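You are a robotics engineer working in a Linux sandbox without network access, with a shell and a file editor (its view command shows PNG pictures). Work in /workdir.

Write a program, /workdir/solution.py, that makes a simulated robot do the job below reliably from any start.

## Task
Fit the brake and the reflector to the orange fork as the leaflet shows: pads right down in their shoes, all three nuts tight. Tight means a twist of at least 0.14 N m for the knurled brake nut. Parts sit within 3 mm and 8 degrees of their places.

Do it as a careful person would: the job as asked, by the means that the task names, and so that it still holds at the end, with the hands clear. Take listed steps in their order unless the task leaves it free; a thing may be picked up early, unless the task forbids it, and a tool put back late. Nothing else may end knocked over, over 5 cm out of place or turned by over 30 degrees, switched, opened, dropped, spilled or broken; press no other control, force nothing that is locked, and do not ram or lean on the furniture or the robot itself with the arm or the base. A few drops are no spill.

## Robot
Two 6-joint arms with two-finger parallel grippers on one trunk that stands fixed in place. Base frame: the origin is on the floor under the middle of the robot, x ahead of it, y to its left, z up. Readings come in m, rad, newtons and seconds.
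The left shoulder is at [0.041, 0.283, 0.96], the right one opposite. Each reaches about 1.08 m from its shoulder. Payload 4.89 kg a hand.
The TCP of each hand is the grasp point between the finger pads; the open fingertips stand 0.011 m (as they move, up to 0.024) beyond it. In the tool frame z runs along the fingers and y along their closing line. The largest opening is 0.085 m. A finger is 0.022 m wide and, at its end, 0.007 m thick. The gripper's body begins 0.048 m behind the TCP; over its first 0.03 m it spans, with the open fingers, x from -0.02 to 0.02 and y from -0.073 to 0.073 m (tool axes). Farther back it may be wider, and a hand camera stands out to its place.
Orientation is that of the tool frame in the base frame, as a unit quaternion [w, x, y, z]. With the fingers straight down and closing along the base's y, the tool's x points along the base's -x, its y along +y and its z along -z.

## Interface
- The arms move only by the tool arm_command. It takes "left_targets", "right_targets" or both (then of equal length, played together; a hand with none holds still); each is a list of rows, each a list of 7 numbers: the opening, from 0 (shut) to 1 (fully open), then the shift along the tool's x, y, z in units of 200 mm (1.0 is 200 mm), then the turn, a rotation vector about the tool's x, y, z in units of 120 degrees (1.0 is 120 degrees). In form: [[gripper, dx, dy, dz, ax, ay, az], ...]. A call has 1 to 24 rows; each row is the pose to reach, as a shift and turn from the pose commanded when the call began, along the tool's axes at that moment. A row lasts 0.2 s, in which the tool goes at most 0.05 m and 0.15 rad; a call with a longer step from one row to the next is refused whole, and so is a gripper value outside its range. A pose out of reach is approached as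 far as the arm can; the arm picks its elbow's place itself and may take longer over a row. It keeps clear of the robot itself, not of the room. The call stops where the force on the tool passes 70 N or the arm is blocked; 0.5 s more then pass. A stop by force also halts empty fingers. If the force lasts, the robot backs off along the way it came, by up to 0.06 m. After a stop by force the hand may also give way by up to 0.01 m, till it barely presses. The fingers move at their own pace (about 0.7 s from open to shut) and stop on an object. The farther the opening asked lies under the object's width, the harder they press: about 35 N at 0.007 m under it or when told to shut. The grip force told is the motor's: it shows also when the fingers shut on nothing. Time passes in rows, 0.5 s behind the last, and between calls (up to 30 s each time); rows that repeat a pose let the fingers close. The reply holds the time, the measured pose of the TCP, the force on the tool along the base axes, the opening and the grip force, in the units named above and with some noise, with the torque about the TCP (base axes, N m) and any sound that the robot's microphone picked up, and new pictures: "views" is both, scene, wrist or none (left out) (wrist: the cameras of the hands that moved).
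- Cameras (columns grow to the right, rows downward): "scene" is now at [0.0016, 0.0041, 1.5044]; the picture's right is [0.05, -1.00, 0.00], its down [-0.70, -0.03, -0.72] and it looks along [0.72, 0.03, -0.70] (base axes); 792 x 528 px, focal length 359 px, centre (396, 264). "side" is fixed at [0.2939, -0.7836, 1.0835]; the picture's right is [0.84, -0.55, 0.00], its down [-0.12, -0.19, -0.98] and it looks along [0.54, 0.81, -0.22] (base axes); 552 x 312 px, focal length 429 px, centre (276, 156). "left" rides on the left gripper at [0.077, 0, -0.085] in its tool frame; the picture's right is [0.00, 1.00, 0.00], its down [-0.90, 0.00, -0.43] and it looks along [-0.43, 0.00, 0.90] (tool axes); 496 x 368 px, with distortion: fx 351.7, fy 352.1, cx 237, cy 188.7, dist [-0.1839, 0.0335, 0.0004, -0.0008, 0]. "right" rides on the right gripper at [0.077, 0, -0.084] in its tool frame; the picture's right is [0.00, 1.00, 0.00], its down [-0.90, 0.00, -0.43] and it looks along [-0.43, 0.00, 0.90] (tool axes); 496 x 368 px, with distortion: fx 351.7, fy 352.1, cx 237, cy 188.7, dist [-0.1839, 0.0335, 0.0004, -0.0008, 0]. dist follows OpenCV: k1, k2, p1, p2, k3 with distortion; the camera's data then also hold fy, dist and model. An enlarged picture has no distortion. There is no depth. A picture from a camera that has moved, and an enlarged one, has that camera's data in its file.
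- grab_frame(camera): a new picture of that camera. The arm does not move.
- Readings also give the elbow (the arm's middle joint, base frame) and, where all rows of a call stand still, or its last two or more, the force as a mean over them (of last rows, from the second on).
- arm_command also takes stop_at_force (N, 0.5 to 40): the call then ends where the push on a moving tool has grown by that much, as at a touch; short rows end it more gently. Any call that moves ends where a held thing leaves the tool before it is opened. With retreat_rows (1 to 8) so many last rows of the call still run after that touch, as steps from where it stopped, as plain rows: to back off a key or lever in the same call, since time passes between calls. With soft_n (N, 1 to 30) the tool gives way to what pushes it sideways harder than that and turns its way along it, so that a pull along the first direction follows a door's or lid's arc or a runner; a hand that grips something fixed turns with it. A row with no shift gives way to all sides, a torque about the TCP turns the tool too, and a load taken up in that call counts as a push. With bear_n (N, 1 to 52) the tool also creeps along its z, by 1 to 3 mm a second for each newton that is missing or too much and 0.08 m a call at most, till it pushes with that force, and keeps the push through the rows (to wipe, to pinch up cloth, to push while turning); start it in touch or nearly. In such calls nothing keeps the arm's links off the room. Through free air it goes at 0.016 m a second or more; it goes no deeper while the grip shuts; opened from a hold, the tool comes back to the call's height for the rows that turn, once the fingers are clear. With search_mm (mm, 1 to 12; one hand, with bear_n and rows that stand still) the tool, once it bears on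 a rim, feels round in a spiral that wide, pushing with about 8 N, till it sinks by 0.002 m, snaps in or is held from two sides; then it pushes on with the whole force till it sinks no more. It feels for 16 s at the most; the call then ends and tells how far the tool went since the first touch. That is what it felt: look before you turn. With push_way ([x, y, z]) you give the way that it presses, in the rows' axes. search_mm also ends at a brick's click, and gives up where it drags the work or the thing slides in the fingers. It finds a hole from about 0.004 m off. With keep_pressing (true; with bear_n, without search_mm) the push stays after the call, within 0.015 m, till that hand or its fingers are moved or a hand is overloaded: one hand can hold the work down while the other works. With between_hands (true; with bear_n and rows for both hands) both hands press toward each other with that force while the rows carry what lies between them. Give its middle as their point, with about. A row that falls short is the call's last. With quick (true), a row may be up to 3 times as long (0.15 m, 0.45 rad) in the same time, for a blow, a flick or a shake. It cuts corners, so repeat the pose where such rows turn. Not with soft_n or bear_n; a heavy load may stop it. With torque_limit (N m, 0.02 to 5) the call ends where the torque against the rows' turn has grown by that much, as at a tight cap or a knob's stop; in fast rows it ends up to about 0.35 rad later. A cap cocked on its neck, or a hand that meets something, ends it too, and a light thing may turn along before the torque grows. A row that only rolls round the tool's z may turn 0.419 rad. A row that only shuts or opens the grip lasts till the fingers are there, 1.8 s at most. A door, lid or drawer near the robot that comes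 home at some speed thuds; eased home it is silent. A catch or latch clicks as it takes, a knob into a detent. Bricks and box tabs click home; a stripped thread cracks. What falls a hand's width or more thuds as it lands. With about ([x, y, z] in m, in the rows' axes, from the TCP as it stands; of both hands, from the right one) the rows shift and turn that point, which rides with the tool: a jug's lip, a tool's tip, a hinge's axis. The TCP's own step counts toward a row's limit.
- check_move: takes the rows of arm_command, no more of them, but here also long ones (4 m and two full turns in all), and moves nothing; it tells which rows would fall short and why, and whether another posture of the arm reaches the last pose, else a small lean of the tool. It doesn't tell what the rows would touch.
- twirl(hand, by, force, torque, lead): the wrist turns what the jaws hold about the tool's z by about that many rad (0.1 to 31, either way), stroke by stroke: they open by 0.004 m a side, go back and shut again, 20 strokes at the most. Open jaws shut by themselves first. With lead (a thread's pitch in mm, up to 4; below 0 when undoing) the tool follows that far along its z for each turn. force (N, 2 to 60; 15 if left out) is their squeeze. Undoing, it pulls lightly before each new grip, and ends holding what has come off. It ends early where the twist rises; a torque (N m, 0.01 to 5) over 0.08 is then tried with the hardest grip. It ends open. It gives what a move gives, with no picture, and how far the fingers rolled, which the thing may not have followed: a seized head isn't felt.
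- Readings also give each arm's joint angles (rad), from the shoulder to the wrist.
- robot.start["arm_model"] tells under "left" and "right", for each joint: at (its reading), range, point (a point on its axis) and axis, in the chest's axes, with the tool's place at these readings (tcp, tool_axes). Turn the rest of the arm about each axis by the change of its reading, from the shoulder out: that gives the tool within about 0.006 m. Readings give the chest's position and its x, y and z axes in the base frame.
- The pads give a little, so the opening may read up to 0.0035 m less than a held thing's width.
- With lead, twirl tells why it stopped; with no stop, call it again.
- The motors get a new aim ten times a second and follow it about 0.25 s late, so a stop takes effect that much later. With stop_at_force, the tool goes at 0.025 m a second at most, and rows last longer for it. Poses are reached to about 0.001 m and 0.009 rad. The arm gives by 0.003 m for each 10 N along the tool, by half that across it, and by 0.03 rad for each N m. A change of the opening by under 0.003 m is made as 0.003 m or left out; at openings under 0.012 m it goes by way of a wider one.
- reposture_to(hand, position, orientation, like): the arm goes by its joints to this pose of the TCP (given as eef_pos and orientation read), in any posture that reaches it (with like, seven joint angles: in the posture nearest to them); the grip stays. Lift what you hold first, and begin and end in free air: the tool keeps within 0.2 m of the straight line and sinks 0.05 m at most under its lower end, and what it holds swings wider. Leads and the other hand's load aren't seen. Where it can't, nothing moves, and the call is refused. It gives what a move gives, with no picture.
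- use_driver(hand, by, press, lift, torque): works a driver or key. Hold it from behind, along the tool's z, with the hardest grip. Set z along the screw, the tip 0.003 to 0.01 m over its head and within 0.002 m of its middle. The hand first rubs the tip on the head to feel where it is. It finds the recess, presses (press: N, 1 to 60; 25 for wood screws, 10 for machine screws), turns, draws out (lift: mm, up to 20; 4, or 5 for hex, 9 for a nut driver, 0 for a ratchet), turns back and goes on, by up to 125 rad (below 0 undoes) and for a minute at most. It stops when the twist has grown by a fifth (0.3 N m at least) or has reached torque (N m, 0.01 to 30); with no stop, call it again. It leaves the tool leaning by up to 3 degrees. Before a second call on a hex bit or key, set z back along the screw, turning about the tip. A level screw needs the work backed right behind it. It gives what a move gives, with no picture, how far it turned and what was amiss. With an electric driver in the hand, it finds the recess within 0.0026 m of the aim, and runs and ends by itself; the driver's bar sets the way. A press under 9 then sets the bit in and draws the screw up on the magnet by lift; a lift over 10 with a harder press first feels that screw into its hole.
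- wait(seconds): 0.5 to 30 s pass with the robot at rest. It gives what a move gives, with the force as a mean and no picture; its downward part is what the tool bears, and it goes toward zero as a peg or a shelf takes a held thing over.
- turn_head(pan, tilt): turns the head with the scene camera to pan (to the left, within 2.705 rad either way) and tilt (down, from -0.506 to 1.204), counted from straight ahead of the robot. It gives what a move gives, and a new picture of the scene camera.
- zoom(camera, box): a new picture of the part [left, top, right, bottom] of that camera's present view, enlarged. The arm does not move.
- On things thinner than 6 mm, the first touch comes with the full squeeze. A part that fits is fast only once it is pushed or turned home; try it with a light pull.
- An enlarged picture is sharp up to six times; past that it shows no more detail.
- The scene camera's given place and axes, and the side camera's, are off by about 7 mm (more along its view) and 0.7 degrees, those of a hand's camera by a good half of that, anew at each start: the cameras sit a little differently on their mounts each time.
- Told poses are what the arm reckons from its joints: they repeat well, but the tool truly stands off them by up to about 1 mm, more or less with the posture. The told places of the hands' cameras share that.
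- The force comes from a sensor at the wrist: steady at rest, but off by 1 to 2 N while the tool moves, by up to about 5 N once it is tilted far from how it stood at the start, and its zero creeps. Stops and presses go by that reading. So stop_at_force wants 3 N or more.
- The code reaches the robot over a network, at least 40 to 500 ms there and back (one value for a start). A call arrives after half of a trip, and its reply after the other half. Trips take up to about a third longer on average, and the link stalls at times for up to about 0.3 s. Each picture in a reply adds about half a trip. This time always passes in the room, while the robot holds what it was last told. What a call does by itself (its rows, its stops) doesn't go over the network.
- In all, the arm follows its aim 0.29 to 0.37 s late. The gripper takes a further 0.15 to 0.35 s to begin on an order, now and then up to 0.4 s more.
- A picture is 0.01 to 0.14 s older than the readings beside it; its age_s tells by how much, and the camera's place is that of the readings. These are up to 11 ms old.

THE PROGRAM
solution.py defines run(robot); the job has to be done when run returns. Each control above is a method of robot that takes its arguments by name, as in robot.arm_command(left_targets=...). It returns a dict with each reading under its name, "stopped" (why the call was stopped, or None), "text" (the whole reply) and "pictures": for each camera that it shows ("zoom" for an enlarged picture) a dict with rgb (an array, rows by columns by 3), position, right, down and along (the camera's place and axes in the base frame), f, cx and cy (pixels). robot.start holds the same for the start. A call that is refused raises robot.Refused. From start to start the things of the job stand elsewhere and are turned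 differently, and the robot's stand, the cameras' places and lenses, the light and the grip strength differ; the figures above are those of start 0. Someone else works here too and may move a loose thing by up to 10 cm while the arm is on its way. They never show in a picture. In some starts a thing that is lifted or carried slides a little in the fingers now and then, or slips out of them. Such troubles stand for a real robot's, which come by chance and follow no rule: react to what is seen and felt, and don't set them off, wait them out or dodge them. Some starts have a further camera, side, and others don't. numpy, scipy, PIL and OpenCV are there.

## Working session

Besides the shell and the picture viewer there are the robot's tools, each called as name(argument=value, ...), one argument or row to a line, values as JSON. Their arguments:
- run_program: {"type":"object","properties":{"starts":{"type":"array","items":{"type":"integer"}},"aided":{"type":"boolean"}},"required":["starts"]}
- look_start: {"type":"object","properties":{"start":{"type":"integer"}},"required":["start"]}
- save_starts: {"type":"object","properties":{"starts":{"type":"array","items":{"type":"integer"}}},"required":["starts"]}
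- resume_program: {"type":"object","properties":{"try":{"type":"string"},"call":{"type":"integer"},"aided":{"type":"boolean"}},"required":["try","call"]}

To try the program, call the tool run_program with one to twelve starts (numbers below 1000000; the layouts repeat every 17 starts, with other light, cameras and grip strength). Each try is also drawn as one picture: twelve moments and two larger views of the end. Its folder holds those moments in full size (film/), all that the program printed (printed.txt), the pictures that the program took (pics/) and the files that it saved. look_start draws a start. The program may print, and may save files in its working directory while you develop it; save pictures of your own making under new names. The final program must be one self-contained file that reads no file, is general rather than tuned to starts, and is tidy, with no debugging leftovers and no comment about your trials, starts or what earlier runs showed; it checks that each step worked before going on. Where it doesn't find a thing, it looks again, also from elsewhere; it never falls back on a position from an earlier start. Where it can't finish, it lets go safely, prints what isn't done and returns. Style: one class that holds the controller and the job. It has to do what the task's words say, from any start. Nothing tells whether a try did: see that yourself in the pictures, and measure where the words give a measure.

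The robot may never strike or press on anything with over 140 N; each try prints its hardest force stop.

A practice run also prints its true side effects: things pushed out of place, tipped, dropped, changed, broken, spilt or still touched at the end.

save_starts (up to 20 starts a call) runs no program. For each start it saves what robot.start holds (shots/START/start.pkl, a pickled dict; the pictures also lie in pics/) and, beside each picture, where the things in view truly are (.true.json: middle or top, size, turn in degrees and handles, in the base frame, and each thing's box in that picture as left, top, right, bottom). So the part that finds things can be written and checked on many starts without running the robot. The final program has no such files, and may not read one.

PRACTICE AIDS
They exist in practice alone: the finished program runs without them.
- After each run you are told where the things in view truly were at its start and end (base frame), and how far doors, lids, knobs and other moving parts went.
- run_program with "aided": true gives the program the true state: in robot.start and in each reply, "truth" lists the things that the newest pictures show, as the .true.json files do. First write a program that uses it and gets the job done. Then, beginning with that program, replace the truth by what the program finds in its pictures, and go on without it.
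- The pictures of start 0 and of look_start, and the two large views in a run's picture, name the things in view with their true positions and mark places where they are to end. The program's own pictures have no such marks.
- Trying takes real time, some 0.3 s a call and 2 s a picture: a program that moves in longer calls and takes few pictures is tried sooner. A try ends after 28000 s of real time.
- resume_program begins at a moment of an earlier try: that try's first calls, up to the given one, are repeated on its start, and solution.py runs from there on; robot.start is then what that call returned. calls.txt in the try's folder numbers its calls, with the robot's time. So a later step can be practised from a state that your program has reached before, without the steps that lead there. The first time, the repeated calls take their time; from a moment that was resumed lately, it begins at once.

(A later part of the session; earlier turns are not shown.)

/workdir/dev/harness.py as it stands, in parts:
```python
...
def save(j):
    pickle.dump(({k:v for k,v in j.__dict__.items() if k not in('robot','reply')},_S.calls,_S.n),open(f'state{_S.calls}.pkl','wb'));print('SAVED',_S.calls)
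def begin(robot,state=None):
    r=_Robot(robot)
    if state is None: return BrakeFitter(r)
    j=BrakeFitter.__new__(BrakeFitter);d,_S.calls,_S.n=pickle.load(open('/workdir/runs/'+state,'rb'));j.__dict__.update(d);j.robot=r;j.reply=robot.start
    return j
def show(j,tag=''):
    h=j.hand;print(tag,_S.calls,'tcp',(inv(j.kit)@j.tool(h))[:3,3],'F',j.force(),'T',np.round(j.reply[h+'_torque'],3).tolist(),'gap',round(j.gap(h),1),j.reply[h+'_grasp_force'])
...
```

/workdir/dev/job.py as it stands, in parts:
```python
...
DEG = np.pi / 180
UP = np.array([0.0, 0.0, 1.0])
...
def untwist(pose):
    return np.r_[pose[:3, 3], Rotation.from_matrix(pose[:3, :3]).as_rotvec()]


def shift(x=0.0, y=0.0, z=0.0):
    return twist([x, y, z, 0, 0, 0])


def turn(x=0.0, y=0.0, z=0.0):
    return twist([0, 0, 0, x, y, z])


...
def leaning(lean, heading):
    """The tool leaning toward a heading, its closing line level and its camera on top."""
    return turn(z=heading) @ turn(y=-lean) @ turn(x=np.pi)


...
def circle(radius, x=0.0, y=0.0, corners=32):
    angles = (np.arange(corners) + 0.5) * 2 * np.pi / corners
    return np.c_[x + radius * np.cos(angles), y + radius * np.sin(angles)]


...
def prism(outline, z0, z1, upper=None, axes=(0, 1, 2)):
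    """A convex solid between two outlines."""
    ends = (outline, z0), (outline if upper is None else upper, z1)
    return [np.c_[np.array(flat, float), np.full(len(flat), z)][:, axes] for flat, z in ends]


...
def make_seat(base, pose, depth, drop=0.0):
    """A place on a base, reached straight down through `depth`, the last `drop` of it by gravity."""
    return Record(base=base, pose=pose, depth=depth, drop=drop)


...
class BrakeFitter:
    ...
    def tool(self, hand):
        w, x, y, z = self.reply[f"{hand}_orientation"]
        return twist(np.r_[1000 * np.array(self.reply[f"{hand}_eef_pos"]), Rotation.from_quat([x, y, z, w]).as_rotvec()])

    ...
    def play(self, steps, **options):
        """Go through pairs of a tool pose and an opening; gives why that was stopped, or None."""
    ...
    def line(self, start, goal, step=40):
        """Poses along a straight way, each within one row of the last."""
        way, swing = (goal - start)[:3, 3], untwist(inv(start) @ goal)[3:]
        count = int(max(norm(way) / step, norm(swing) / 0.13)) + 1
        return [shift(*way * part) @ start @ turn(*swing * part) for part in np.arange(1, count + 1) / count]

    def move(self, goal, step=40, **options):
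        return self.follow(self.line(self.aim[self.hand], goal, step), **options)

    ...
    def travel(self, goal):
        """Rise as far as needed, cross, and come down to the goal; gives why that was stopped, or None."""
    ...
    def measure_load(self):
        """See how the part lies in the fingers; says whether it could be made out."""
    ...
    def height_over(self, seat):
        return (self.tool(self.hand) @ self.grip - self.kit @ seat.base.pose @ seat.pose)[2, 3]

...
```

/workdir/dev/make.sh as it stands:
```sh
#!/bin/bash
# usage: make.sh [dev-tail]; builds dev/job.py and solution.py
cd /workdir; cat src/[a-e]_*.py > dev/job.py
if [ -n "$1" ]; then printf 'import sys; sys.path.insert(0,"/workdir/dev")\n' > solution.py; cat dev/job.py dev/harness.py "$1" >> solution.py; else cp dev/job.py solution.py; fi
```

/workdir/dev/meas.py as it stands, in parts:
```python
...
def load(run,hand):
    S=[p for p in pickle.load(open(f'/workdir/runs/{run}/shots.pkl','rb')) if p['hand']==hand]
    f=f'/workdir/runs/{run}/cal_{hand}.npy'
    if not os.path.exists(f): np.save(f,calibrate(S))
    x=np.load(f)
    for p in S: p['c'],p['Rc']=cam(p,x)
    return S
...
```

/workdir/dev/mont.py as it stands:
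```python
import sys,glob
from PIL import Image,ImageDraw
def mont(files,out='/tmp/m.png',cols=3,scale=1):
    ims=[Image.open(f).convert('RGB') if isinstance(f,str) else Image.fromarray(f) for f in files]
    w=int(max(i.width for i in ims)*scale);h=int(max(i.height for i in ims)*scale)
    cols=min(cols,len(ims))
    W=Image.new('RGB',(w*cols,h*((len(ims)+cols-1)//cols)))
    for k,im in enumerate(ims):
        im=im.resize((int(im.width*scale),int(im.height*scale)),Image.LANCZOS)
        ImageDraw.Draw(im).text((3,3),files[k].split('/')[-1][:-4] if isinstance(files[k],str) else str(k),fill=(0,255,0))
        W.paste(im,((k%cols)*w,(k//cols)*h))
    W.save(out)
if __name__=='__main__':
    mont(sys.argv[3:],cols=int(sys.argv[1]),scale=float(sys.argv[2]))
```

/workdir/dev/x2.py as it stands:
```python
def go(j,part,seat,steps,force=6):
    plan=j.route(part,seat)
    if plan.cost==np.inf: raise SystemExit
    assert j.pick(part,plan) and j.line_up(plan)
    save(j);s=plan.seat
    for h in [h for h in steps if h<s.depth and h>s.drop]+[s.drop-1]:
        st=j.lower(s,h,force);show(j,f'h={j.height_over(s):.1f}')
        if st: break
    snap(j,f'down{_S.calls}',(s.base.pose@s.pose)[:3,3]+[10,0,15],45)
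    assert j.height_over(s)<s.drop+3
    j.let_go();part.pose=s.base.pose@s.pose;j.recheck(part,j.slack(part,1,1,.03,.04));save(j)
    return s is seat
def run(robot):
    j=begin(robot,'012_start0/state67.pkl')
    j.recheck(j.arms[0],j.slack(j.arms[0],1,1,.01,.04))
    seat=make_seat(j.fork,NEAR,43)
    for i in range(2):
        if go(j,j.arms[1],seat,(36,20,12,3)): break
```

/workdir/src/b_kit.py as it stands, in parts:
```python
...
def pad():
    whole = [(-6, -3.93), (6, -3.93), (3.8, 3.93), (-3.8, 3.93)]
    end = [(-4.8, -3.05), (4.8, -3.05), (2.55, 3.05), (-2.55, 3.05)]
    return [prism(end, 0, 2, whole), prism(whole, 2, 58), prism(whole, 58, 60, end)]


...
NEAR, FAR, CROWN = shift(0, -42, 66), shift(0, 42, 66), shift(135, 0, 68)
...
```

resume_program(
  try="012_start0",
  call=66,
  aided=true,
)

```text
start 0: the program ran to its end; ended at 202 s after 40 calls; force stops 0; side effects: none; picture: runs/013_start0/film.png
truly, at the start (base frame, m): cradle brake arm middle [0.73, 0.344, 0.743], turned 16.0 degrees; clamp brake arm middle [0.689, -0.214, 0.745], turned -92.0 degrees; brake pad middle [0.71, 0.13, 0.769], turned -90.0 degrees; boss washer middle [0.7, 0.03, 0.752], turned -90.0 degrees; booster sleeve middle [0.755, 0.03, 0.757], turned -90.0 degrees; brake pad middle [0.71, 0.085, 0.769], turned -90.0 degrees; boss washer middle [0.7, -0.018, 0.752], turned -90.0 degrees; booster sleeve middle [0.755, -0.018, 0.757], turned -90.0 degrees; brake booster middle [0.885, 0.309, 0.753], turned -90.0 degrees; white reflector middle [0.885, -0.393, 0.754], turned -90.0 degrees; knurled brake nut middle [0.725, -0.085, 0.756], turned -90.0 degrees; knurled brake nut middle [0.725, -0.135, 0.756], turned -90.0 degrees; knurled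 brake nut middle [0.726, -0.185, 0.756], turned -83.0 degrees
truly, at the end (base frame, m): cradle brake arm middle [0.847, -0.082, 0.794], turned -90.0 degrees; clamp brake arm middle [0.923, -0.08, 0.796], turned -90.0 degrees; brake pad middle [0.71, 0.13, 0.769], turned -90.0 degrees; boss washer middle [0.7, 0.03, 0.752], turned -90.0 degrees; booster sleeve middle [0.755, 0.03, 0.757], turned -90.0 degrees; brake pad middle [0.71, 0.085, 0.769], turned -90.0 degrees; boss washer middle [0.7, -0.018, 0.752], turned -90.0 degrees; booster sleeve middle [0.755, -0.018, 0.757], turned -90.0 degrees; brake booster middle [0.885, 0.309, 0.753], turned -90.0 degrees; white reflector middle [0.885, -0.393, 0.754], turned -90.0 degrees; knurled brake nut middle [0.725, -0.085, 0.756], turned -90.0 degrees; knurled brake nut middle [0.725, -0.135, 0.756], turned -90.0 degrees; knurled brake nut middle [0.726, -0.185, 0.756], turned -83.0 degrees; fork jig middle [0.885, -0.038, 0.793], turned -90.0 degrees; brake board middle [0.81, -0.035, 0.759], turned -90.0 degrees; leaflet middle [1.146, -0.08, 0.863], turned -90.0 degrees
  fit012 recheck q=0.51 [-0.5  0.5 -1.3  2.2  0.1 -0.5]
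68 t=129 route cradle arm: cost 1.20 left w18 seat rest [lean 24 az 126 camz -0.4 spare 191][lean 33 az -180 camz 0.5 spare 41] (6s)
  fit013 recheck q=0.64 [-0.3  1.9 -0.  -0.2 -0.1 -0. ]
76 t=152 pick cradle arm: True gap 18.0 F [-1.1  0.3 -1.1] (18s)
  fit014 measure_load q=0.63 [-0.3 -0.1 -0.3  0.3 -0.2  0.2]
  fit015 measure_base q=0.51 [-0.3  1.5  0.3  0.  -0.   0. ]
81 t=160 line_up : True gap 18.0 F [-0.4  0.6 -1.8] (11s)
SAVED 81
82 t=162 lower :  gap 18.0 F [-1.1  0.6 -1.5] (3s)
h=2.5 82 tcp [-314.38 -101.72   52.62] F [-1.1  0.6 -1.5] T [0.04, -0.08, -0.03] gap 18.0 28.4
83 t=164 lower :  gap 18.0 F [-1.2  0.9 -1.4] (4s)
h=-0.5 83 tcp [-314.28 -101.72   49.62] F [-1.2  0.9 -1.4] T [0.0, -0.11, 0.02] gap 18.0 28.7
86 t=167 let_go :  gap 24.4 F [-0.6  0.3 -1.4] (4s)
  fit016 recheck q=0.64 [-0.2 -0.6 -1.  -1.2  1.5  0.2]
SAVED 87
87 t=167 route cradle arm: cost 0.33 left w23 seat fork [lean 11 az -97 camz 0.2 spare 224][lean 10 az -90 camz 0.2 spare 36] (0s)
  fit017 recheck q=0.66 [-0.   0.2 -0.2 -0.1 -0.3 -0.3]
94 t=182 pick cradle arm: True gap 22.8 F [ 0.4 -0.9 -1.3] (14s)
  fit018 measure_load q=0.68 [-0.5 -0.1 -0.2  0.1 -1.2  0.2]
  fit019 measure_base q=0.47 [ 0.3  0.1 -0.   0.  -0.   0. ]
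98 t=188 line_up : True gap 22.8 F [-0.1 -0.2 -1.3] (8s)
SAVED 98
99 t=190 lower :  gap 22.8 F [ 0.1  0.  -0.9] (2s)
h=35.7 99 tcp [ -1.89 -41.56 126.23] F [ 0.1  0.  -0.9] T [0.04, 0.03, -0.01] gap 22.8 29.5
100 t=192 lower :  gap 22.8 F [ 0.  -0.4 -0.3] (2s)
h=19.6 100 tcp [ -1.49 -41.96 110.13] F [ 0.  -0.4 -0.3] T [0.12, -0.01, -0.02] gap 22.8 28.7
101 t=194 lower :  gap 22.8 F [-1.3  1.5  4.5] (3s)
h=15.2 101 tcp [ -2.19 -42.16 105.73] F [-1.3  1.5  4.5] T [0.12, 0.1, -0.01] gap 22.8 29.0
102 t=196 lower :  gap 22.8 F [-0.3  2.2  0.4] (6s)
h=0.6 102 tcp [ -2.39 -41.96  91.13] F [-0.3  2.2  0.4] T [0.15, 0.07, -0.03] gap 22.8 29.0
103 t=197 lower :  gap 22.8 F [-0.8  2.5  2.9] (3s)
h=0.2 103 tcp [ -2.39 -41.96  90.73] F [-0.8  2.5  2.9] T [0.13, 0.08, -0.02] gap 22.8 29.8
106 t=201 let_go :  gap 29.3 F [-0.2 -0.6 -0.6] (6s)
  fit020 recheck q=0.71 [-0.3  0.6 -0.2  2.4  0.7  0.4]
SAVED 107
```

```bash
cd /workdir; python3 - <<'E'
s=open('dev/x2.py').read()
s=s[:s.index('def run')]
open('dev/go.py','w').write(s)
E
cat dev/go.py > dev/x3.py; cat >> dev/x3.py <<'E'
def run(robot):
    j=begin(robot,'013_start0/state107.pkl')
    for pad,arm,side in zip(j.pads,j.arms,(-1,1)):
        seat=make_seat(arm,shift(30,23.4*side,-33)@turn(z=0 if side>0 else np.pi),49,6)
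        for i in range(2):
            if go(j,pad,seat,(46,40,30,20,12),12): break
E
dev/make.sh dev/x3.py
```

```text
(no output)
```

resume_program(
  try="013_start0",
  call=106,
  aided=true,
)

```text
start 0: the program ran to its end; ended at 292 s after 49 calls; force stops 0; side effects: none; picture: runs/014_start0/film.png
truly, at the start (base frame, m): cradle brake arm middle [0.73, 0.344, 0.743], turned 16.0 degrees; clamp brake arm middle [0.689, -0.214, 0.745], turned -92.0 degrees; brake pad middle [0.71, 0.13, 0.769], turned -90.0 degrees; boss washer middle [0.7, 0.03, 0.752], turned -90.0 degrees; booster sleeve middle [0.755, 0.03, 0.757], turned -90.0 degrees; brake pad middle [0.71, 0.085, 0.769], turned -90.0 degrees; boss washer middle [0.7, -0.018, 0.752], turned -90.0 degrees; booster sleeve middle [0.755, -0.018, 0.757], turned -90.0 degrees; brake booster middle [0.885, 0.309, 0.753], turned -90.0 degrees; white reflector middle [0.885, -0.393, 0.754], turned -90.0 degrees; knurled brake nut middle [0.725, -0.085, 0.756], turned -90.0 degrees; knurled brake nut middle [0.725, -0.135, 0.756], turned -90.0 degrees; knurled brake nut middle [0.726, -0.185, 0.756], turned -83.0 degrees
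truly, at the end (base frame, m): cradle brake arm middle [0.845, -0.083, 0.794], turned -92.0 degrees; clamp brake arm middle [0.926, -0.08, 0.796], turned -86.0 degrees; brake pad middle [0.905, -0.066, 0.802], turned 95.0 degrees; boss washer middle [0.7, 0.03, 0.752], turned -90.0 degrees; booster sleeve middle [0.755, 0.03, 0.757], turned -90.0 degrees; brake pad middle [0.865, -0.066, 0.802], turned -93.0 degrees; boss washer middle [0.7, -0.018, 0.752], turned -90.0 degrees; booster sleeve middle [0.755, -0.018, 0.757], turned -90.0 degrees; brake booster middle [0.885, 0.309, 0.753], turned -90.0 degrees; white reflector middle [0.885, -0.393, 0.754], turned -90.0 degrees; knurled brake nut middle [0.725, -0.085, 0.756], turned -90.0 degrees; knurled brake nut middle [0.725, -0.135, 0.756], turned -90.0 degrees; knurled brake nut middle [0.726, -0.185, 0.756], turned -83.0 degrees; fork jig middle [0.885, -0.038, 0.793], turned -90.0 degrees; brake board middle [0.81, -0.035, 0.759], turned -90.0 degrees; leaflet middle [1.146, -0.08, 0.863], turned -90.0 degrees
 fit023 measure_base q=0.86 [-1.2 -1.6 -0.1 -0.   0.   0.1]
122 t=234 line_up : True gap 11.5 F [ 0.3  0.6 -0.9] (14s)
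SAVED 122
123 t=236 lower :  gap 11.5 F [-0.8 -0.6  0.3] (3s)
h=46.3 123 tcp [ 35.04  15.51 148.73] F [-0.8 -0.6  0.3] T [0.05, -0.01, 0.03] gap 11.5 24.0
124 t=238 lower :  gap 11.5 F [ 0.1  0.1 -0.9] (3s)
h=39.2 124 tcp [ 35.14  15.51 141.63] F [ 0.1  0.1 -0.9] T [0.01, -0.03, 0.02] gap 11.5 24.6
125 t=239 lower :  gap 11.5 F [ 0.5  0.2 -1. ] (2s)
h=30.6 125 tcp [ 34.94  15.61 133.03] F [ 0.5  0.2 -1. ] T [-0.01, 0.03, 0.0] gap 11.5 24.4
126 t=241 lower :  gap 11.5 F [ 0.9  0.7 -0.6] (4s)
h=19.7 126 tcp [ 34.54  15.51 122.13] F [ 0.9  0.7 -0.6] T [-0.01, 0.05, 0.01] gap 11.5 24.0
127 t=243 lower :  gap 11.5 F [ 0.6  0.8 -0.9] (5s)
h=11.7 127 tcp [ 34.55  15.81 114.13] F [ 0.6  0.8 -0.9] T [0.06, -0.04, 0.01] gap 11.5 24.2
128 t=244 lower :  gap 11.5 F [1.9 3.  0.9] (5s)
h=5.5 128 tcp [ 34.55  15.91 107.93] F [1.9 3.  0.9] T [0.07, 0.02, 0.03] gap 11.5 24.5
131 t=248 let_go :  gap 18.4 F [ 0.6  1.  -1.4] (5s)
  fit024 recheck q=0.45 [ 0.2 -1.1 -0.   1.5  0.2  0.5]
SAVED 132
132 t=248 route pad: cost 0.71 right w7.9 seat cradle arm [lean 3 az 90 camz 0.0 spare 104][lean 5 az 98 camz 0.1 spare 40] (0s)
  fit025 recheck q=0.74 [-0.6 -1.7  0.3  0.2 -0.1  0.3]
140 t=269 pick pad: True gap 7.6 F [-0.2  0.9 -2.1] (15s)
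  fit026 measure_load q=0.67 [0.2 0.6 0.1 0.3 0.9 0.2]
  fit027 measure_base q=0.81 [-0.3 -2.  -0.3  0.  -0.  -0. ]
146 t=277 line_up : True gap 7.6 F [-0.8  0.1 -1.4] (9s)
SAVED 146
147 t=278 lower :  gap 7.6 F [0.1 1.1 0. ] (3s)
h=45.9 147 tcp [ 35.42 -17.99 148.23] F [0.1 1.1 0. ] T [-0.07, 0.03, 0.02] gap 7.6 34.8
148 t=280 lower :  gap 7.6 F [-1.7  3.7  0.6] (5s)
h=39.5 148 tcp [ 35.12 -18.79 141.83] F [-1.7  3.7  0.6] T [0.02, -0.04, -0.01] gap 7.6 35.0
149 t=282 lower :  gap 7.6 F [-1.1  3.7  0.8] (6s)
h=29.9 149 tcp [ 34.72 -18.89 132.23] F [-1.1  3.7  0.8] T [0.09, 0.02, 0.0] gap 7.6 34.4
150 t=284 lower :  gap 7.6 F [-1.9  3.6  3.6] (6s)
h=21.2 150 tcp [ 34.32 -18.09 123.53] F [-1.9  3.6  3.6] T [0.22, 0.12, -0.01] gap 7.6 34.5
151 t=286 lower :  gap 7.6 F [-1.9  3.5  2. ] (5s)
h=10.5 151 tcp [ 35.02 -18.89 112.83] F [-1.9  3.5  2. ] T [0.15, 0.14, 0.0] gap 7.6 34.9
152 t=287 lower :  gap 7.6 F [-2.1  4.7  2.4] (5s)
h=6.0 152 tcp [ 34.12 -18.59 108.33] F [-2.1  4.7  2.4] T [0.2, 0.0, -0.03] gap 7.6 34.9
155 t=292 let_go :  gap 13.7 F [ 0.6  0.6 -2.2] (8s)
  fit028 recheck q=0.61 [-0.6 -1.1  0.7  1.5 -0.   0.1]
SAVED 156
```

```bash
cd /workdir/runs/014_start0; head -8 printed.txt; python3 ../../dev/mont.py 4 .8 f022*.jpg f023*.jpg down128.jpg f024*.jpg f026*.jpg f027*.jpg down152.jpg f028*.jpg
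```

```text
107 t=202 route pad: cost 1.01 right w12.0 seat clamp arm [lean 10 az -180 camz 0.2 spare 32][lean 11 az 11 camz 0.2 spare 47] (1s)
  fit021 recheck q=0.77 [-0.1 -1.3  0.1  0.   0.1 -0. ]
115 t=222 pick pad: True gap 11.5 F [ 0.   0.7 -1.3] (17s)
  fit022 measure_load q=0.65 [-0.5  0.1  0.9  0.3 -0.9  0.1]
  fit023 measure_base q=0.86 [-1.2 -1.6 -0.1 -0.   0.   0.1]
122 t=234 line_up : True gap 11.5 F [ 0.3  0.6 -0.9] (14s)
SAVED 122
123 t=236 lower :  gap 11.5 F [-0.8 -0.6  0.3] (3s)
```

View /tmp/m.png

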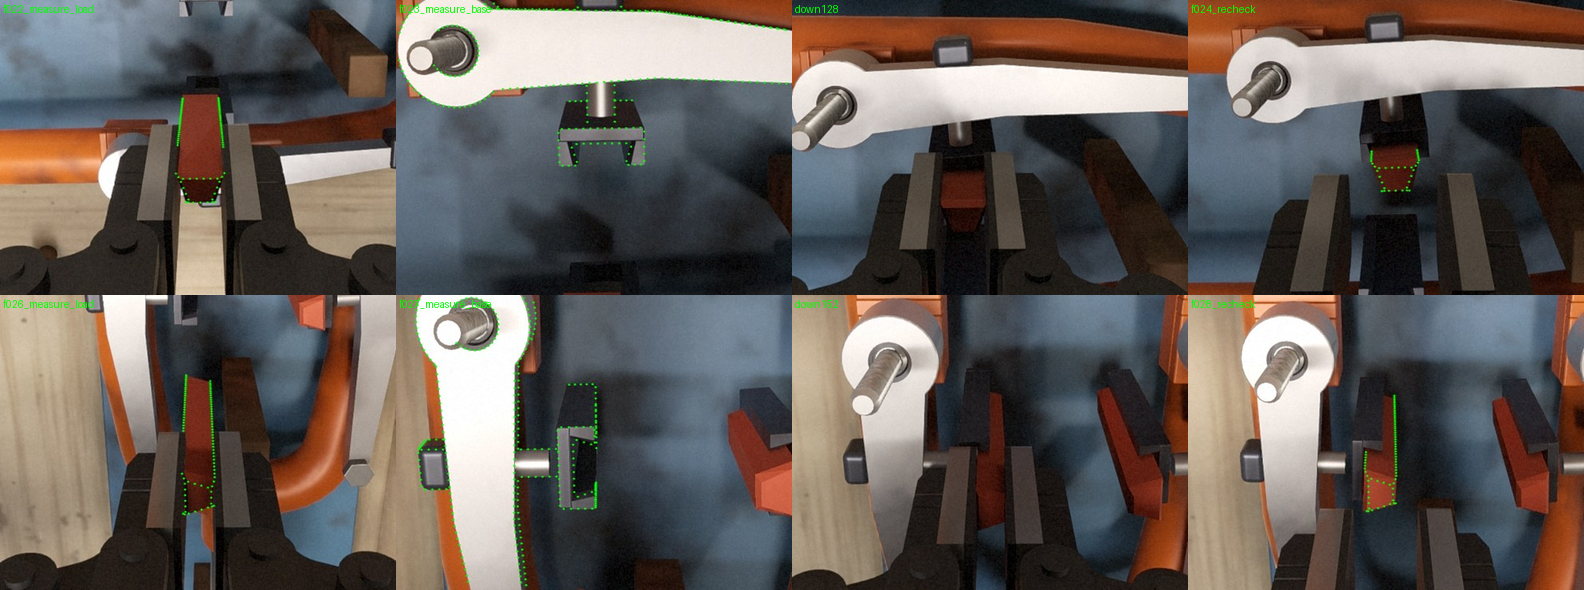

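```bash
cd /workdir; python3 - <<'E'
s=open('src/b_kit.py').read()
s=s.replace("return [prism(end, 0, 2, whole), prism(whole, 2, 58), prism(whole, 58, 60, end)]","return [prism(end, 0, 1.8, whole), prism(whole, 2, 58), prism(whole, 58.2, 60, end)]")
open('src/b_kit.py','w').write(s)
E
cat dev/go.py > dev/x4.py; cat >> dev/x4.py <<'E'
def run(robot):
    j=begin(robot,'014_start0/state156.pkl')
    for parts,z,drop in((j.washers,16,9),(j.sleeves,18,2)):
        for part,stud in zip(parts,(FAR,NEAR)):
            go(j,part,make_seat(j.fork,stud@shift(z=z),43-z,drop),(18,))
    go(j,j.booster,make_seat(j.fork,shift(z=96),13),(8,3))
E
dev/make.sh dev/x4.py
```

```text
(no output)
```

resume_program(
  try="014_start0",
  call=155,
  aided=true,
)

```text
start 0: the program crashed; ended at 351 s after 35 calls; force stops 0; side effects: br washer1 is still touched; picture: runs/015_start0/film.png
truly, at the start (base frame, m): cradle brake arm middle [0.73, 0.344, 0.743], turned 16.0 degrees; clamp brake arm middle [0.689, -0.214, 0.745], turned -92.0 degrees; brake pad middle [0.71, 0.13, 0.769], turned -90.0 degrees; boss washer middle [0.7, 0.03, 0.752], turned -90.0 degrees; booster sleeve middle [0.755, 0.03, 0.757], turned -90.0 degrees; brake pad middle [0.71, 0.085, 0.769], turned -90.0 degrees; boss washer middle [0.7, -0.018, 0.752], turned -90.0 degrees; booster sleeve middle [0.755, -0.018, 0.757], turned -90.0 degrees; brake booster middle [0.885, 0.309, 0.753], turned -90.0 degrees; white reflector middle [0.885, -0.393, 0.754], turned -90.0 degrees; knurled brake nut middle [0.725, -0.085, 0.756], turned -90.0 degrees; knurled brake nut middle [0.725, -0.135, 0.756], turned -90.0 degrees; knurled brake nut middle [0.726, -0.185, 0.756], turned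 -83.0 degrees
truly, at the end (base frame, m): cradle brake arm middle [0.845, -0.083, 0.794], turned -92.0 degrees; clamp brake arm middle [0.926, -0.08, 0.796], turned -86.0 degrees; brake pad middle [0.905, -0.066, 0.802], turned 95.0 degrees; boss washer middle [0.927, -0.035, 0.823], turned -50.0 degrees; booster sleeve middle [0.755, 0.03, 0.757], turned -90.0 degrees; brake pad middle [0.865, -0.066, 0.802], turned -93.0 degrees; boss washer middle [0.844, -0.035, 0.847], turned -90.0 degrees; booster sleeve middle [0.755, -0.018, 0.757], turned -90.0 degrees; brake booster middle [0.885, 0.309, 0.753], turned -90.0 degrees; white reflector middle [0.885, -0.393, 0.754], turned -90.0 degrees; knurled brake nut middle [0.725, -0.085, 0.756], turned -90.0 degrees; knurled brake nut middle [0.725, -0.135, 0.756], turned -90.0 degrees; knurled brake nut middle [0.726, -0.185, 0.756], turned -83.0 degrees; fork jig middle [0.885, -0.038, 0.793], turned -90.0 degrees; brake board middle [0.81, -0.035, 0.759], turned -90.0 degrees; leaflet middle [1.146, -0.08, 0.863], turned -90.0 degrees
156 t=292 route washer: cost 0.54 right w18 seat fork [lean 17 az -52 camz 0.3 spare 143][lean 17 az -4 camz 0.3 spare 32] (1s)
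  fit029 recheck q=0.83 [-0.9 -1.1 -0.1 -0.  -0.   0. ]
165 t=313 pick washer: True gap 17.5 F [ 1.  -0.2 -0.1] (19s)
  fit030 measure_load q=0.79 [ 0.   0.  -0.   0.   1.3  0. ]
  fit031 measure_base q=0.64 [-1.  -1.8  0.   0.  -0.   0. ]
170 t=320 line_up : True gap 17.5 F [ 0.8  0.  -1.2] (11s)
SAVED 170
171 t=322 lower :  gap 17.5 F [ 0.9 -0.1 -0.8] (3s)
h=17.5 171 tcp [  0.24  40.11 118.49] F [ 0.9 -0.1 -0.8] T [0.04, 0.03, 0.02] gap 17.5 26.6
172 t=324 lower :  gap 17.5 F [ 0.9  0.6 -1. ] (5s)
h=8.6 172 tcp [  0.04  40.01 109.59] F [ 0.9  0.6 -1. ] T [-0.05, 0.06, -0.01] gap 17.5 26.6
175 t=327 let_go :  gap 23.6 F [ 0.7 -1.  -1.5] (3s)
  fit032 recheck q=0.75 [-0.9 -0.4 -0.   0.1 -0.4  0. ]
SAVED 176
176 t=327 route washer: cost 0.56 right w18 seat fork [lean 2 az -60 camz 0.0 spare 170][lean 2 az -60 camz 0.0 spare 45] (1s)
  fit033 recheck q=0.85 [ 0.   0.8  0.1 -0.   0.   0. ]
184 t=343 pick washer: True gap 18.0 F [-0.1 -0.1 -0.4] (15s)
  fit034 measure_load q=0.81 [-0.8 -0.2 -0.2 -0.   1.4  0.1]
  fit035 measure_base q=0.64 [-0.2  0.7 -0.   0.   0.   0. ]
189 t=349 line_up : True gap 18.0 F [-0.1  0.6 -1.2] (8s)
SAVED 189
  STOP call 190: stopped in row 5 (right hand): the force on the tool changed by as much as was asked; the commanded pose now lies on the row's line, as far along as the tool got
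190 t=351 lower : stopped in row 5 (right hand): the force on the tool changed gap 18.0 F [ 0.5  0.6 -1.7] (3s)
h=25.6 190 tcp [  5.51 -38.32 127.33] F [ 0.5  0.6 -1.7] T [-0.09, 0.09, 0.0] gap 18.0 24.2
Traceback (most recent call last):
  File "solution.py", line 1057, in run
    go(j,part,make_seat(j.fork,stud@shift(z=z),43-z,drop),(18,))
    ~~^^^^^^^^^^^^^^^^^^^^^^^^^^^^^^^^^^^^^^^^^^^^^^^^^^^^^^^^^^
  File "solution.py", line 1050, in go
    assert j.height_over(s)<s.drop+3
           ^^^^^^^^^^^^^^^^^^^^^^^^^
AssertionError
```

```bash
cd /workdir; cat > dev/x5.py <<'E'
def run(robot):
    j=begin(robot,'015_start0/state189.pkl')
    s=make_seat(j.fork,NEAR@shift(z=16),27,9);top=j.aim[j.hand].copy()
    for dx,dy in((0,0),(-1,0),(-2,0),(-3,0),(-1,1),(-1,-1),(1,0)):
        j.move(shift(dx,dy)@top);show(j,f'--- {dx} {dy}')
        st=j.move(shift(z=-10)@j.aim[j.hand],1.5,stop_at_force=14);show(j,f'h={j.height_over(s):.1f}')
        j.move(shift(z=31-j.height_over(s))@j.aim[j.hand],5);j.measure_load()
    for dx,dy in((2,0),(-1,3)):
        j.move(shift(dx,dy,-2)@top);show(j,f'--- search {dx} {dy}')
        way=(j.aim[j.hand][:3,:3].T@-UP).tolist()
        j.play([(j.aim[j.hand],j.opening[j.hand])]*2,bear_n=6,search_mm=4,push_way=way);print(j.reply['text'][:700]);show(j,f'h={j.height_over(s):.1f}')
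        j.move(shift(z=31-j.height_over(s))@j.aim[j.hand],5);j.measure_load()
E
dev/make.sh dev/x5.py; grep -n "" runs/015_start0/calls.txt | tail -4
```

```text
187:187 347.6 s arm_command
188:188 348.9 s arm_command
189:189 350.7 s arm_command
190:190 351.0 s zoom
```

resume_program(
  try="015_start0",
  call=189,
  aided=true,
)

```text
start 0: the program ran to its end; ended at 436 s after 36 calls; force stops 0; side effects: none; picture: runs/016_start0/film.png
truly, at the start (base frame, m): cradle brake arm middle [0.73, 0.344, 0.743], turned 16.0 degrees; clamp brake arm middle [0.689, -0.214, 0.745], turned -92.0 degrees; brake pad middle [0.71, 0.13, 0.769], turned -90.0 degrees; boss washer middle [0.7, 0.03, 0.752], turned -90.0 degrees; booster sleeve middle [0.755, 0.03, 0.757], turned -90.0 degrees; brake pad middle [0.71, 0.085, 0.769], turned -90.0 degrees; boss washer middle [0.7, -0.018, 0.752], turned -90.0 degrees; booster sleeve middle [0.755, -0.018, 0.757], turned -90.0 degrees; brake booster middle [0.885, 0.309, 0.753], turned -90.0 degrees; white reflector middle [0.885, -0.393, 0.754], turned -90.0 degrees; knurled brake nut middle [0.725, -0.085, 0.756], turned -90.0 degrees; knurled brake nut middle [0.725, -0.135, 0.756], turned -90.0 degrees; knurled brake nut middle [0.726, -0.185, 0.756], turned -83.0 degrees
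truly, at the end (base frame, m): cradle brake arm middle [0.845, -0.083, 0.794], turned -92.0 degrees; clamp brake arm middle [0.926, -0.08, 0.796], turned -86.0 degrees; brake pad middle [0.905, -0.066, 0.802], turned 95.0 degrees; boss washer middle [0.927, -0.035, 0.823], turned -50.0 degrees; booster sleeve middle [0.755, 0.03, 0.757], turned -90.0 degrees; brake pad middle [0.865, -0.066, 0.802], turned -93.0 degrees; boss washer middle [0.879, -0.039, 0.747], turned 64.0 degrees; booster sleeve middle [0.755, -0.018, 0.757], turned -90.0 degrees; brake booster middle [0.885, 0.309, 0.753], turned -90.0 degrees; white reflector middle [0.885, -0.393, 0.754], turned -90.0 degrees; knurled brake nut middle [0.725, -0.085, 0.756], turned -90.0 degrees; knurled brake nut middle [0.725, -0.135, 0.756], turned -90.0 degrees; knurled brake nut middle [0.725, -0.185, 0.756], turned -83.0 degrees; fork jig middle [0.885, -0.038, 0.793], turned -90.0 degrees; brake board middle [0.81, -0.035, 0.759], turned -90.0 degrees; leaflet middle [1.146, -0.08, 0.863], turned -90.0 degrees
F [ 0.   0.  -0.6] T [0.02, 0.0, 0.02] gap 9.6 0.0
  fit040 measure_load q=0.21 [ 3.8 -0.7  2.4  0.   0.6  0.5]
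--- -1 -1 210 tcp [  6.91 -40.02 131.33] F [ 0.3  0.2 -0.4] T [-0.03, 0.05, 0.02] gap 9.6 0.1
h=19.1 211 tcp [  7.11 -40.02 121.43] F [ 0.2 -0.1 -0.4] T [0.0, 0.04, 0.02] gap 9.6 0.1
  fit041 measure_load q=0.30 [ 3.8 -0.6  2.6  0.   2.   0.5]
--- 1 0 214 tcp [  5.81 -37.72 131.73] F [ 0.7  0.2 -1. ] T [-0.03, 0.09, 0.02] gap 9.6 0.0
h=19.5 215 tcp [  5.81 -37.42 121.83] F [-0.1  0.4 -0.9] T [-0.06, -0.03, 0.03] gap 9.6 0.1
  fit042 measure_load q=0.24 [ 2.9  0.9  2.1 -0.   1.4 -0.6]
--- search 2 0 218 tcp [  6.01 -36.52 130.13] F [-0.4 -0.1 -0.5] T [0.02, -0.05, 0.01] gap 9.6 0.1
time_s: 410.4
left_eef_pos: [0.5607, 0.4003, 1.0405]
left_orientation: [0.043, 0.895, -0.435, 0.089]
left_wrist_force: [0.5, -1.0, -0.7]
left_mean force: [0.42, -1.13, -0.39]
left_torque: [0.13, 0.05, -0.01]
left_finger_gap: 0.0293
left_grasp_force: 0.1
left_joint angles: [-0.326, -0.054, 0.0, 1.918, 1.93, 1.384, 1.918]
left_elbow: [0.0411, 0.4061, 1.384]
right_eef_pos: [0.8467, -0.0428, 0.8455]
right_orientation: [0.003, 0.867, -0.498, 0.008]
right_wrist_force: [1.2, 2.0, 5.4]
right_mean force: [0.52, 1.6, 4.78]
right_torque: [0.0, -0.01, -0.01]
right_finger_gap: 0.0092
right_grasp_force: 0.0
right_joint angles: [0.298, 1.084, 0.0, 0.672, 1.763, 1.588, -1.799]
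right_elbow: [0.4169, -0.3029,
h=4.7 219 tcp [  8.41 -38.22 107.03] F [1.2 2.  5.4] T [0.0, -0.01, -0.01] gap 9.2 0.0
  fit043 measure_load q=0.30 [ 0.5 -0.6  0.3  0.  -0.   0.4]
--- search -1 3 222 tcp [  2.31 -40.22 129.63] F [-0.5  0.  -1.2] T [-0.01, -0.09, 0.02] gap 9.2 0.0
time_s: 433.6
left_eef_pos: [0.5607, 0.4002, 1.0405]
left_orientation: [0.043, 0.895, -0.435, 0.089]
left_wrist_force: [0.9, -1.3, -0.5]
left_mean force: [0.49, -1.16, -0.55]
left_torque: [0.18, 0.11, -0.02]
left_finger_gap: 0.0293
left_grasp_force: 0.1
left_joint angles: [-0.326, -0.054, 0.0, 1.918, 1.93, 1.384, 1.918]
left_elbow: [0.0411, 0.4061, 1.384]
right_eef_pos: [0.8452, -0.0356, 0.8456]
right_orientation: [0.005, 0.867, -0.499, 0.008]
right_wrist_force: [0.9, 0.0, 5.2]
right_mean force: [0.25, 0.1, 4.66]
right_torque: [-0.02, -0.01, 0.04]
right_finger_gap: 0.0092
right_grasp_force: 0.0
right_joint angles: [0.307, 1.094, 0.0, 0.651, 1.751, 1.59, -1.791]
right_elbow: [0.4179, -0.299, 
h=4.7 223 tcp [  1.21 -39.72 107.13] F [0.9 0.  5.2] T [-0.02, -0.01, 0.04] gap 9.2 0.0
  fit044 measure_load q=0.30 [ 5.2  0.7  3.8 -0.   4.  -0.5]
```

```bash
cd /workdir/runs/016_start0; head -24 printed.txt | cut -c1-220; python3 ../../dev/mont.py 4 .8 ../015_start0/f034*.jpg ../015_start0/f035*.jpg f036*.jpg f037*.jpg f038*.jpg f039*.jpg ../015_start0/down190.jpg ../015_start0/f030*.jpg
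```

```text
--- 0 0 190 tcp [  5.31 -38.22 127.33] F [ 0.9  0.7 -1.6] T [-0.09, 0.13, 0.0] gap 18.0 24.5
h=15.7 191 tcp [  5.31 -38.42 117.43] F [-0.8  0.6 -0.9] T [-0.03, 0.03, 0.04] gap 18.0 24.2
  fit036 measure_load q=0.81 [ 0.3 -0.   0.5 -0.  -0.6  0. ]
--- -1 0 194 tcp [  5.41 -39.12 131.63] F [ 0.7  0.4 -1. ] T [-0.06, 0.09, 0.01] gap 18.0 24.6
h=19.9 195 tcp [  5.61 -39.12 121.93] F [ 0.1  0.1 -1.2] T [0.0, 0.01, 0.04] gap 18.0 24.3
  fit037 measure_load q=0.81 [ 0.1  0.2  0.3 -0.  -0.5 -0.2]
--- -2 0 198 tcp [  5.71 -40.02 131.53] F [-0.3  0.4 -1.7] T [-0.06, -0.04, 0.0] gap 18.0 25.2
h=20.2 199 tcp [  5.81 -39.42 122.43] F [ 3.3  1.1 -0.1] T [-0.07, -0.07, 0.02] gap 18.0 24.9
  fit038 measure_load q=0.81 [-0.2 -0.1  0.1  0.  -0.2  0.1]
--- -3 0 202 tcp [  6.81 -41.42 131.53] F [-0.5 -0.2 -1.2] T [0.03, -0.08, 0.02] gap 18.0 24.8
  STOP call 203: stopped in row 7 (right hand): the held thing left the tool; the commanded pose is now the measured one
h=19.7 203 tcp [  6.41 -40.82 122.03] F [ 2.2  1.3 -0.2] T [-0.04, 0.03, 0.02] gap 10.0 0.7
  STOP call 204: stopped in row 1 (right hand): the held thing left the tool; the commanded pose is now the measured one
  fit039 measure_load q=0.20 [ 0.1 -0.4 -0.2  0.  -1.   0.3]
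--- -1 1 206 tcp [  5.01 -39.62 132.03] F [-0.7  0.3 -1.1] T [-0.04, -0.1, 0.0] gap 9.6 0.0
h=19.3 207 tcp [  5.41 -39.92 121.63] F [ 0.   0.  -0.6] T [0.02, 0.0, 0.02] gap 9.6 0.0
  fit040 measure_load q=0.21 [ 3.8 -0.7  2.4  0.   0.6  0.5]
--- -1 -1 210 tcp [  6.91 -40.02 131.33] F [ 0.3  0.2 -0.4] T [-0.03, 0.05, 0.02] gap 9.6 0.1
h=19.1 211 tcp [  7.11 -40.02 121.43] F [ 0.2 -0.1 -0.4] T [0.0, 0.04, 0.02] gap 9.6 0.1
  fit041 measure_load q=0.30 [ 3.8 -0.6  2.6  0.   2.   0.5]
--- 1 0 214 tcp [  5.81 -37.72 131.73] F [ 0.7  0.2 -1. ] T [-0.03, 0.09, 0.02] gap 9.6 0.0
h=19.5 215 tcp [  5.81 -37.42 121.83] F [-0.1  0.4 -0.9] T [-0.06, -0.03, 0.03] gap 9.6 0.1
  fit042 measure_load q=0.24 [ 2.9  0.9  2.1 -0.   1.4 -0.6]
--- search 2 0 218 tcp [  6.01 -36.52 130.13] F [-0.4 -0.1 -0.5] T [0.02, -0.05, 0.01] gap 9.6 0.1
```

View /tmp/m.png

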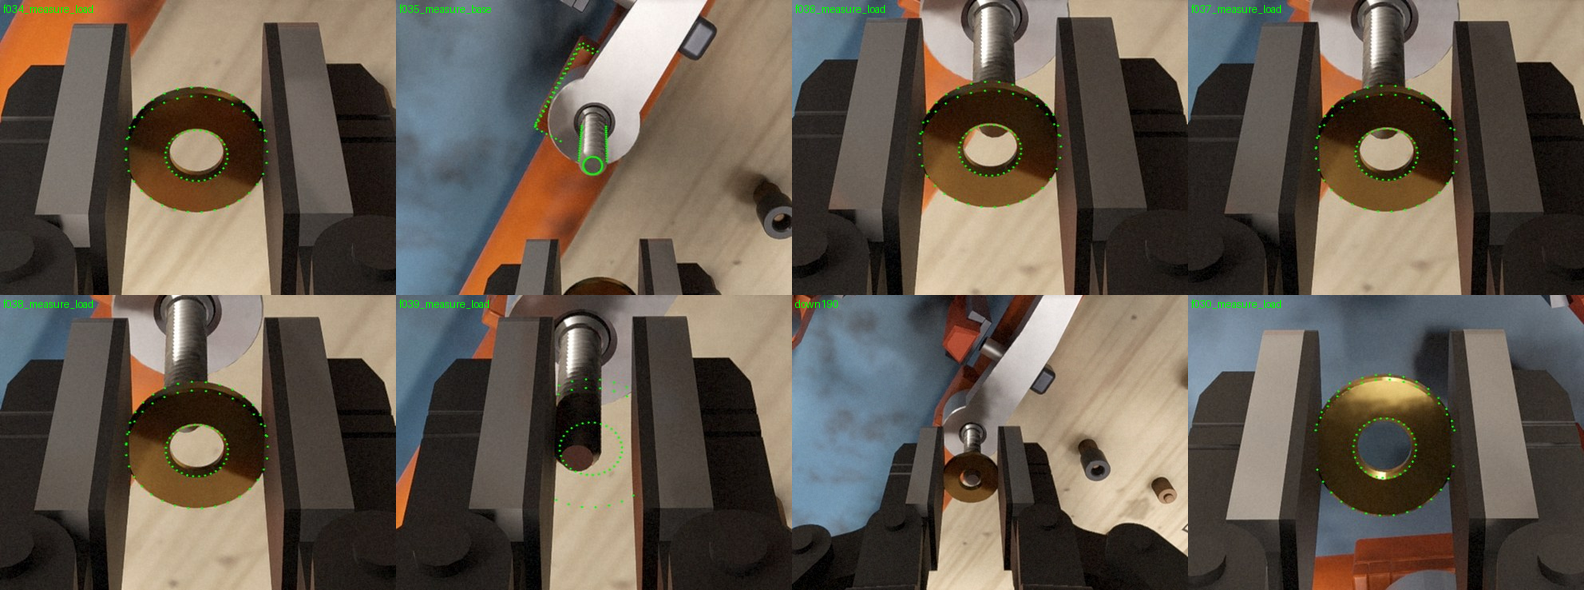

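```bash
cd /workdir; cat runs/008_start0/printed.txt
```

```text
[0. 0. 0.] [0.2 0.  0.3] [ 0 -1  0 -1  3  2]
[0.3 0.  0. ] [-0.1  0.   0.3] [ 0 -2  1  0  3  2]
[0.3 0.  0. ] [0.5 0.1 0.3] [ 0  0 -3 -2  3  0]
[0.3 0.  0. ] [0.2 0.1 0.4] [ 1 -1 -1  0  3  2]
[0.3 0.  0. ] [-0.1  0.1  0.4] [ 1 -2  0  1  3  2]
[-0.3  0.   0. ] [0.2 0.1 0.4] [ 1 -1 -1  0  3  2]
[-0.3  0.   0. ] [0.5 0.1 0.4] [ 0  0 -3  0  3  2]
[-0.3  0.   0. ] [0.4 0.1 0.2] [ 0  0 -2 -1  3  2]
[-0.3  0.   0. ] [ 0.1 -0.1  0.3] [ 0 -1  0 -1  3  2]
[-0.3  0.   0. ] [ 0.4 -0.1  0.3] [ 0  0 -2 -2  3  2]
[0.  0.3 0. ] [ 0.4 -0.4  0.3] [ 1  0 -2 -2  3  2]
[0.  0.3 0. ] [0.3 0.6 0.3] [ 1  0 -1  0  3  0]
[0.  0.3 0. ] [0.3 0.3 0.3] [ 1  1 -2 -2  4  0]
[0.  0.3 0. ] [ 0.3 -0.   0.3] [ 2  1 -2 -2  4  1]
[ 0.  -0.3  0. ] [0.3 0.3 0.3] [ 1  1 -2 -2  4  0]
[ 0.  -0.3  0. ] [0.3 0.6 0.3] [ 1  0 -1 -2  3  0]
[ 0.  -0.3  0. ] [0.3 0.9 0.3] [ 1  0  0 -2  3  0]
[ 0.  -0.3  0. ] [ 0.4 -0.1  0.3] [ 0  0 -2 -2  3  2]
[ 0.  0. -1.] [ 0.3 -0.1  0.1] [ 0  1 -2 -1  3  2]
[ 0.  0. -1.] [ 0.4 -0.   0.1] [ 0  1 -2 -1  3  2]
[ 0.  0. -1.] [ 0.5 -0.  -0. ] [ 0  0 -3  0  3  2]
[ 0.  0. -1.] [ 0.5 -0.   1. ] [ 0 -1 -3 -2  3  2]
[0. 0. 0.] [ 0.5 -0.   1. ] [ 0 -1 -3 -2  3  2]
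[0. 0. 0.] [ 0.5 -0.   1. ] [ 0 -1 -3 -2  3  2]
[0. 0. 5.] [0.4 0.1 0.4] [ 0  0 -1 -1  3  2]
[ 0.  0. -5.] [ 0.3 -0.   0.3] [ 0  1 -1 -1  3  2]
[0. 0. 5.] [-0.   0.1  0.4] [ 1  0 -1 -1  3  2]
[ 0.  0. -5.] [ 0.3 -0.1  0.5] [ 1  1 -1 -1  3  2]
```

```bash
cd /workdir; cat > dev/x6.py <<'E'
def run(robot):
    j=begin(robot);j.hand=h='left';rng=np.random.default_rng(0)
    T=shift(925,20,880)@leaning(42*DEG,-35*DEG);j.travel(T);j.move(T);L=[]
    aim=j.aim[h].copy()
    for i in range(130):
        if i<70: d=rng.uniform(-3,3,3)
        elif i<100: d=np.array([(i-70)*.2,0,4*(i%2)])
        else: d=np.array([0,(i-100)*.2,4*(i%2)])
        G=shift(*d)@T
        j.reply=robot.arm_command(left_targets=[[1,*(untwist(inv(aim)@G)/np.repeat([200,120*DEG],3)).tolist()]]);aim=G
        M=j.tool(h);L.append(np.r_[d,(M-T)[:3,3],untwist(inv(T)@M)[3:]*1000,j.reply['left_joint angles']])
    np.save('q.npy',L)
E
dev/make.sh dev/x6.py
```

```text
(no output)
```

run_program(
  starts=[0],
  aided=true,
)

```text
start 0: the program ran to its end; ended at 159 s after 133 calls; force stops 0; side effects: none; picture: runs/017_start0/film.png
truly, at the start (base frame, m): cradle brake arm middle [0.73, 0.344, 0.743], turned 16.0 degrees; clamp brake arm middle [0.689, -0.214, 0.745], turned -92.0 degrees; brake pad middle [0.71, 0.13, 0.769], turned -90.0 degrees; boss washer middle [0.7, 0.03, 0.752], turned -90.0 degrees; booster sleeve middle [0.755, 0.03, 0.757], turned -90.0 degrees; brake pad middle [0.71, 0.085, 0.769], turned -90.0 degrees; boss washer middle [0.7, -0.018, 0.752], turned -90.0 degrees; booster sleeve middle [0.755, -0.018, 0.757], turned -90.0 degrees; brake booster middle [0.885, 0.309, 0.753], turned -90.0 degrees; white reflector middle [0.885,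 -0.393, 0.754], turned -90.0 degrees; knurled brake nut middle [0.725, -0.085, 0.756], turned -90.0 degrees; knurled brake nut middle [0.725, -0.135, 0.756], turned -90.0 degrees; knurled brake nut middle [0.726, -0.185, 0.756], turned -83.0 degrees
truly, at the end (base frame, m): cradle brake arm middle [0.73, 0.344, 0.743], turned 16.0 degrees; clamp brake arm middle [0.689, -0.214, 0.745], turned -92.0 degrees; brake pad middle [0.71, 0.13, 0.769], turned -90.0 degrees; boss washer middle [0.7, 0.03, 0.752], turned -90.0 degrees; booster sleeve middle [0.755, 0.03, 0.757], turned -90.0 degrees; brake pad middle [0.71, 0.085, 0.769], turned -90.0 degrees; boss washer middle [0.7, -0.018, 0.752], turned -90.0 degrees; booster sleeve middle [0.755, -0.018, 0.757], turned -90.0 degrees; brake booster middle [0.885, 0.309, 0.753], turned -90.0 degrees; white reflector middle [0.885, -0.393, 0.754], turned -90.0 degrees; knurled brake nut middle [0.725, -0.085, 0.756], turned -90.0 degrees; knurled brake nut middle [0.725, -0.135, 0.756], turned -90.0 degrees; knurled brake nut middle [0.726, -0.185, 0.756], turned -83.0 degrees; fork jig middle [0.885, -0.038, 0.793], turned -90.0 degrees; brake board middle [0.81, -0.035, 0.759], turned -90.0 degrees; leaflet middle [1.146, -0.08, 0.863], turned -90.0 degrees
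```

```bash
cd /workdir; cat > /tmp/a.py <<'E'
import numpy as np,glob
np.set_printoptions(precision=2,suppress=True,linewidth=170)
L=np.load(sorted(glob.glob('runs/*/q.npy'))[-1]);e=L[:,3:6]-L[:,:3]
print(e[:70].mean(0),e[:70].std(0),L[:70,6:9].std(0))
import cv2
im=np.full((600,1500,3),255,'u1')
for k in range(3):
    for r in L[:70]: cv2.circle(im,(int(250+500*k+r[k]*75),int(150-(r[3+k]-r[k])*100)),3,(0,0,200),-1)
    for x in range(-3,4): cv2.line(im,(250+500*k+x*75,0),(250+500*k+x*75,300),(200,200,200))
for k in range(2):
    for r in L[70+30*k:100+30*k]: cv2.circle(im,(int(25+500*k+r[k]*75),int(450-(r[3+k]-r[k])*100)),3,(200,0,0),-1)
for y in (50,150,250,350,450,550): cv2.line(im,(0,y),(1500,y),(200,200,200))
cv2.imwrite('/tmp/m.png',im)
E
python3 /tmp/a.py
```

```text
[-0.21  0.26 -0.06] [0.24 0.26 0.31] [0.13 0.93 0.29]
```

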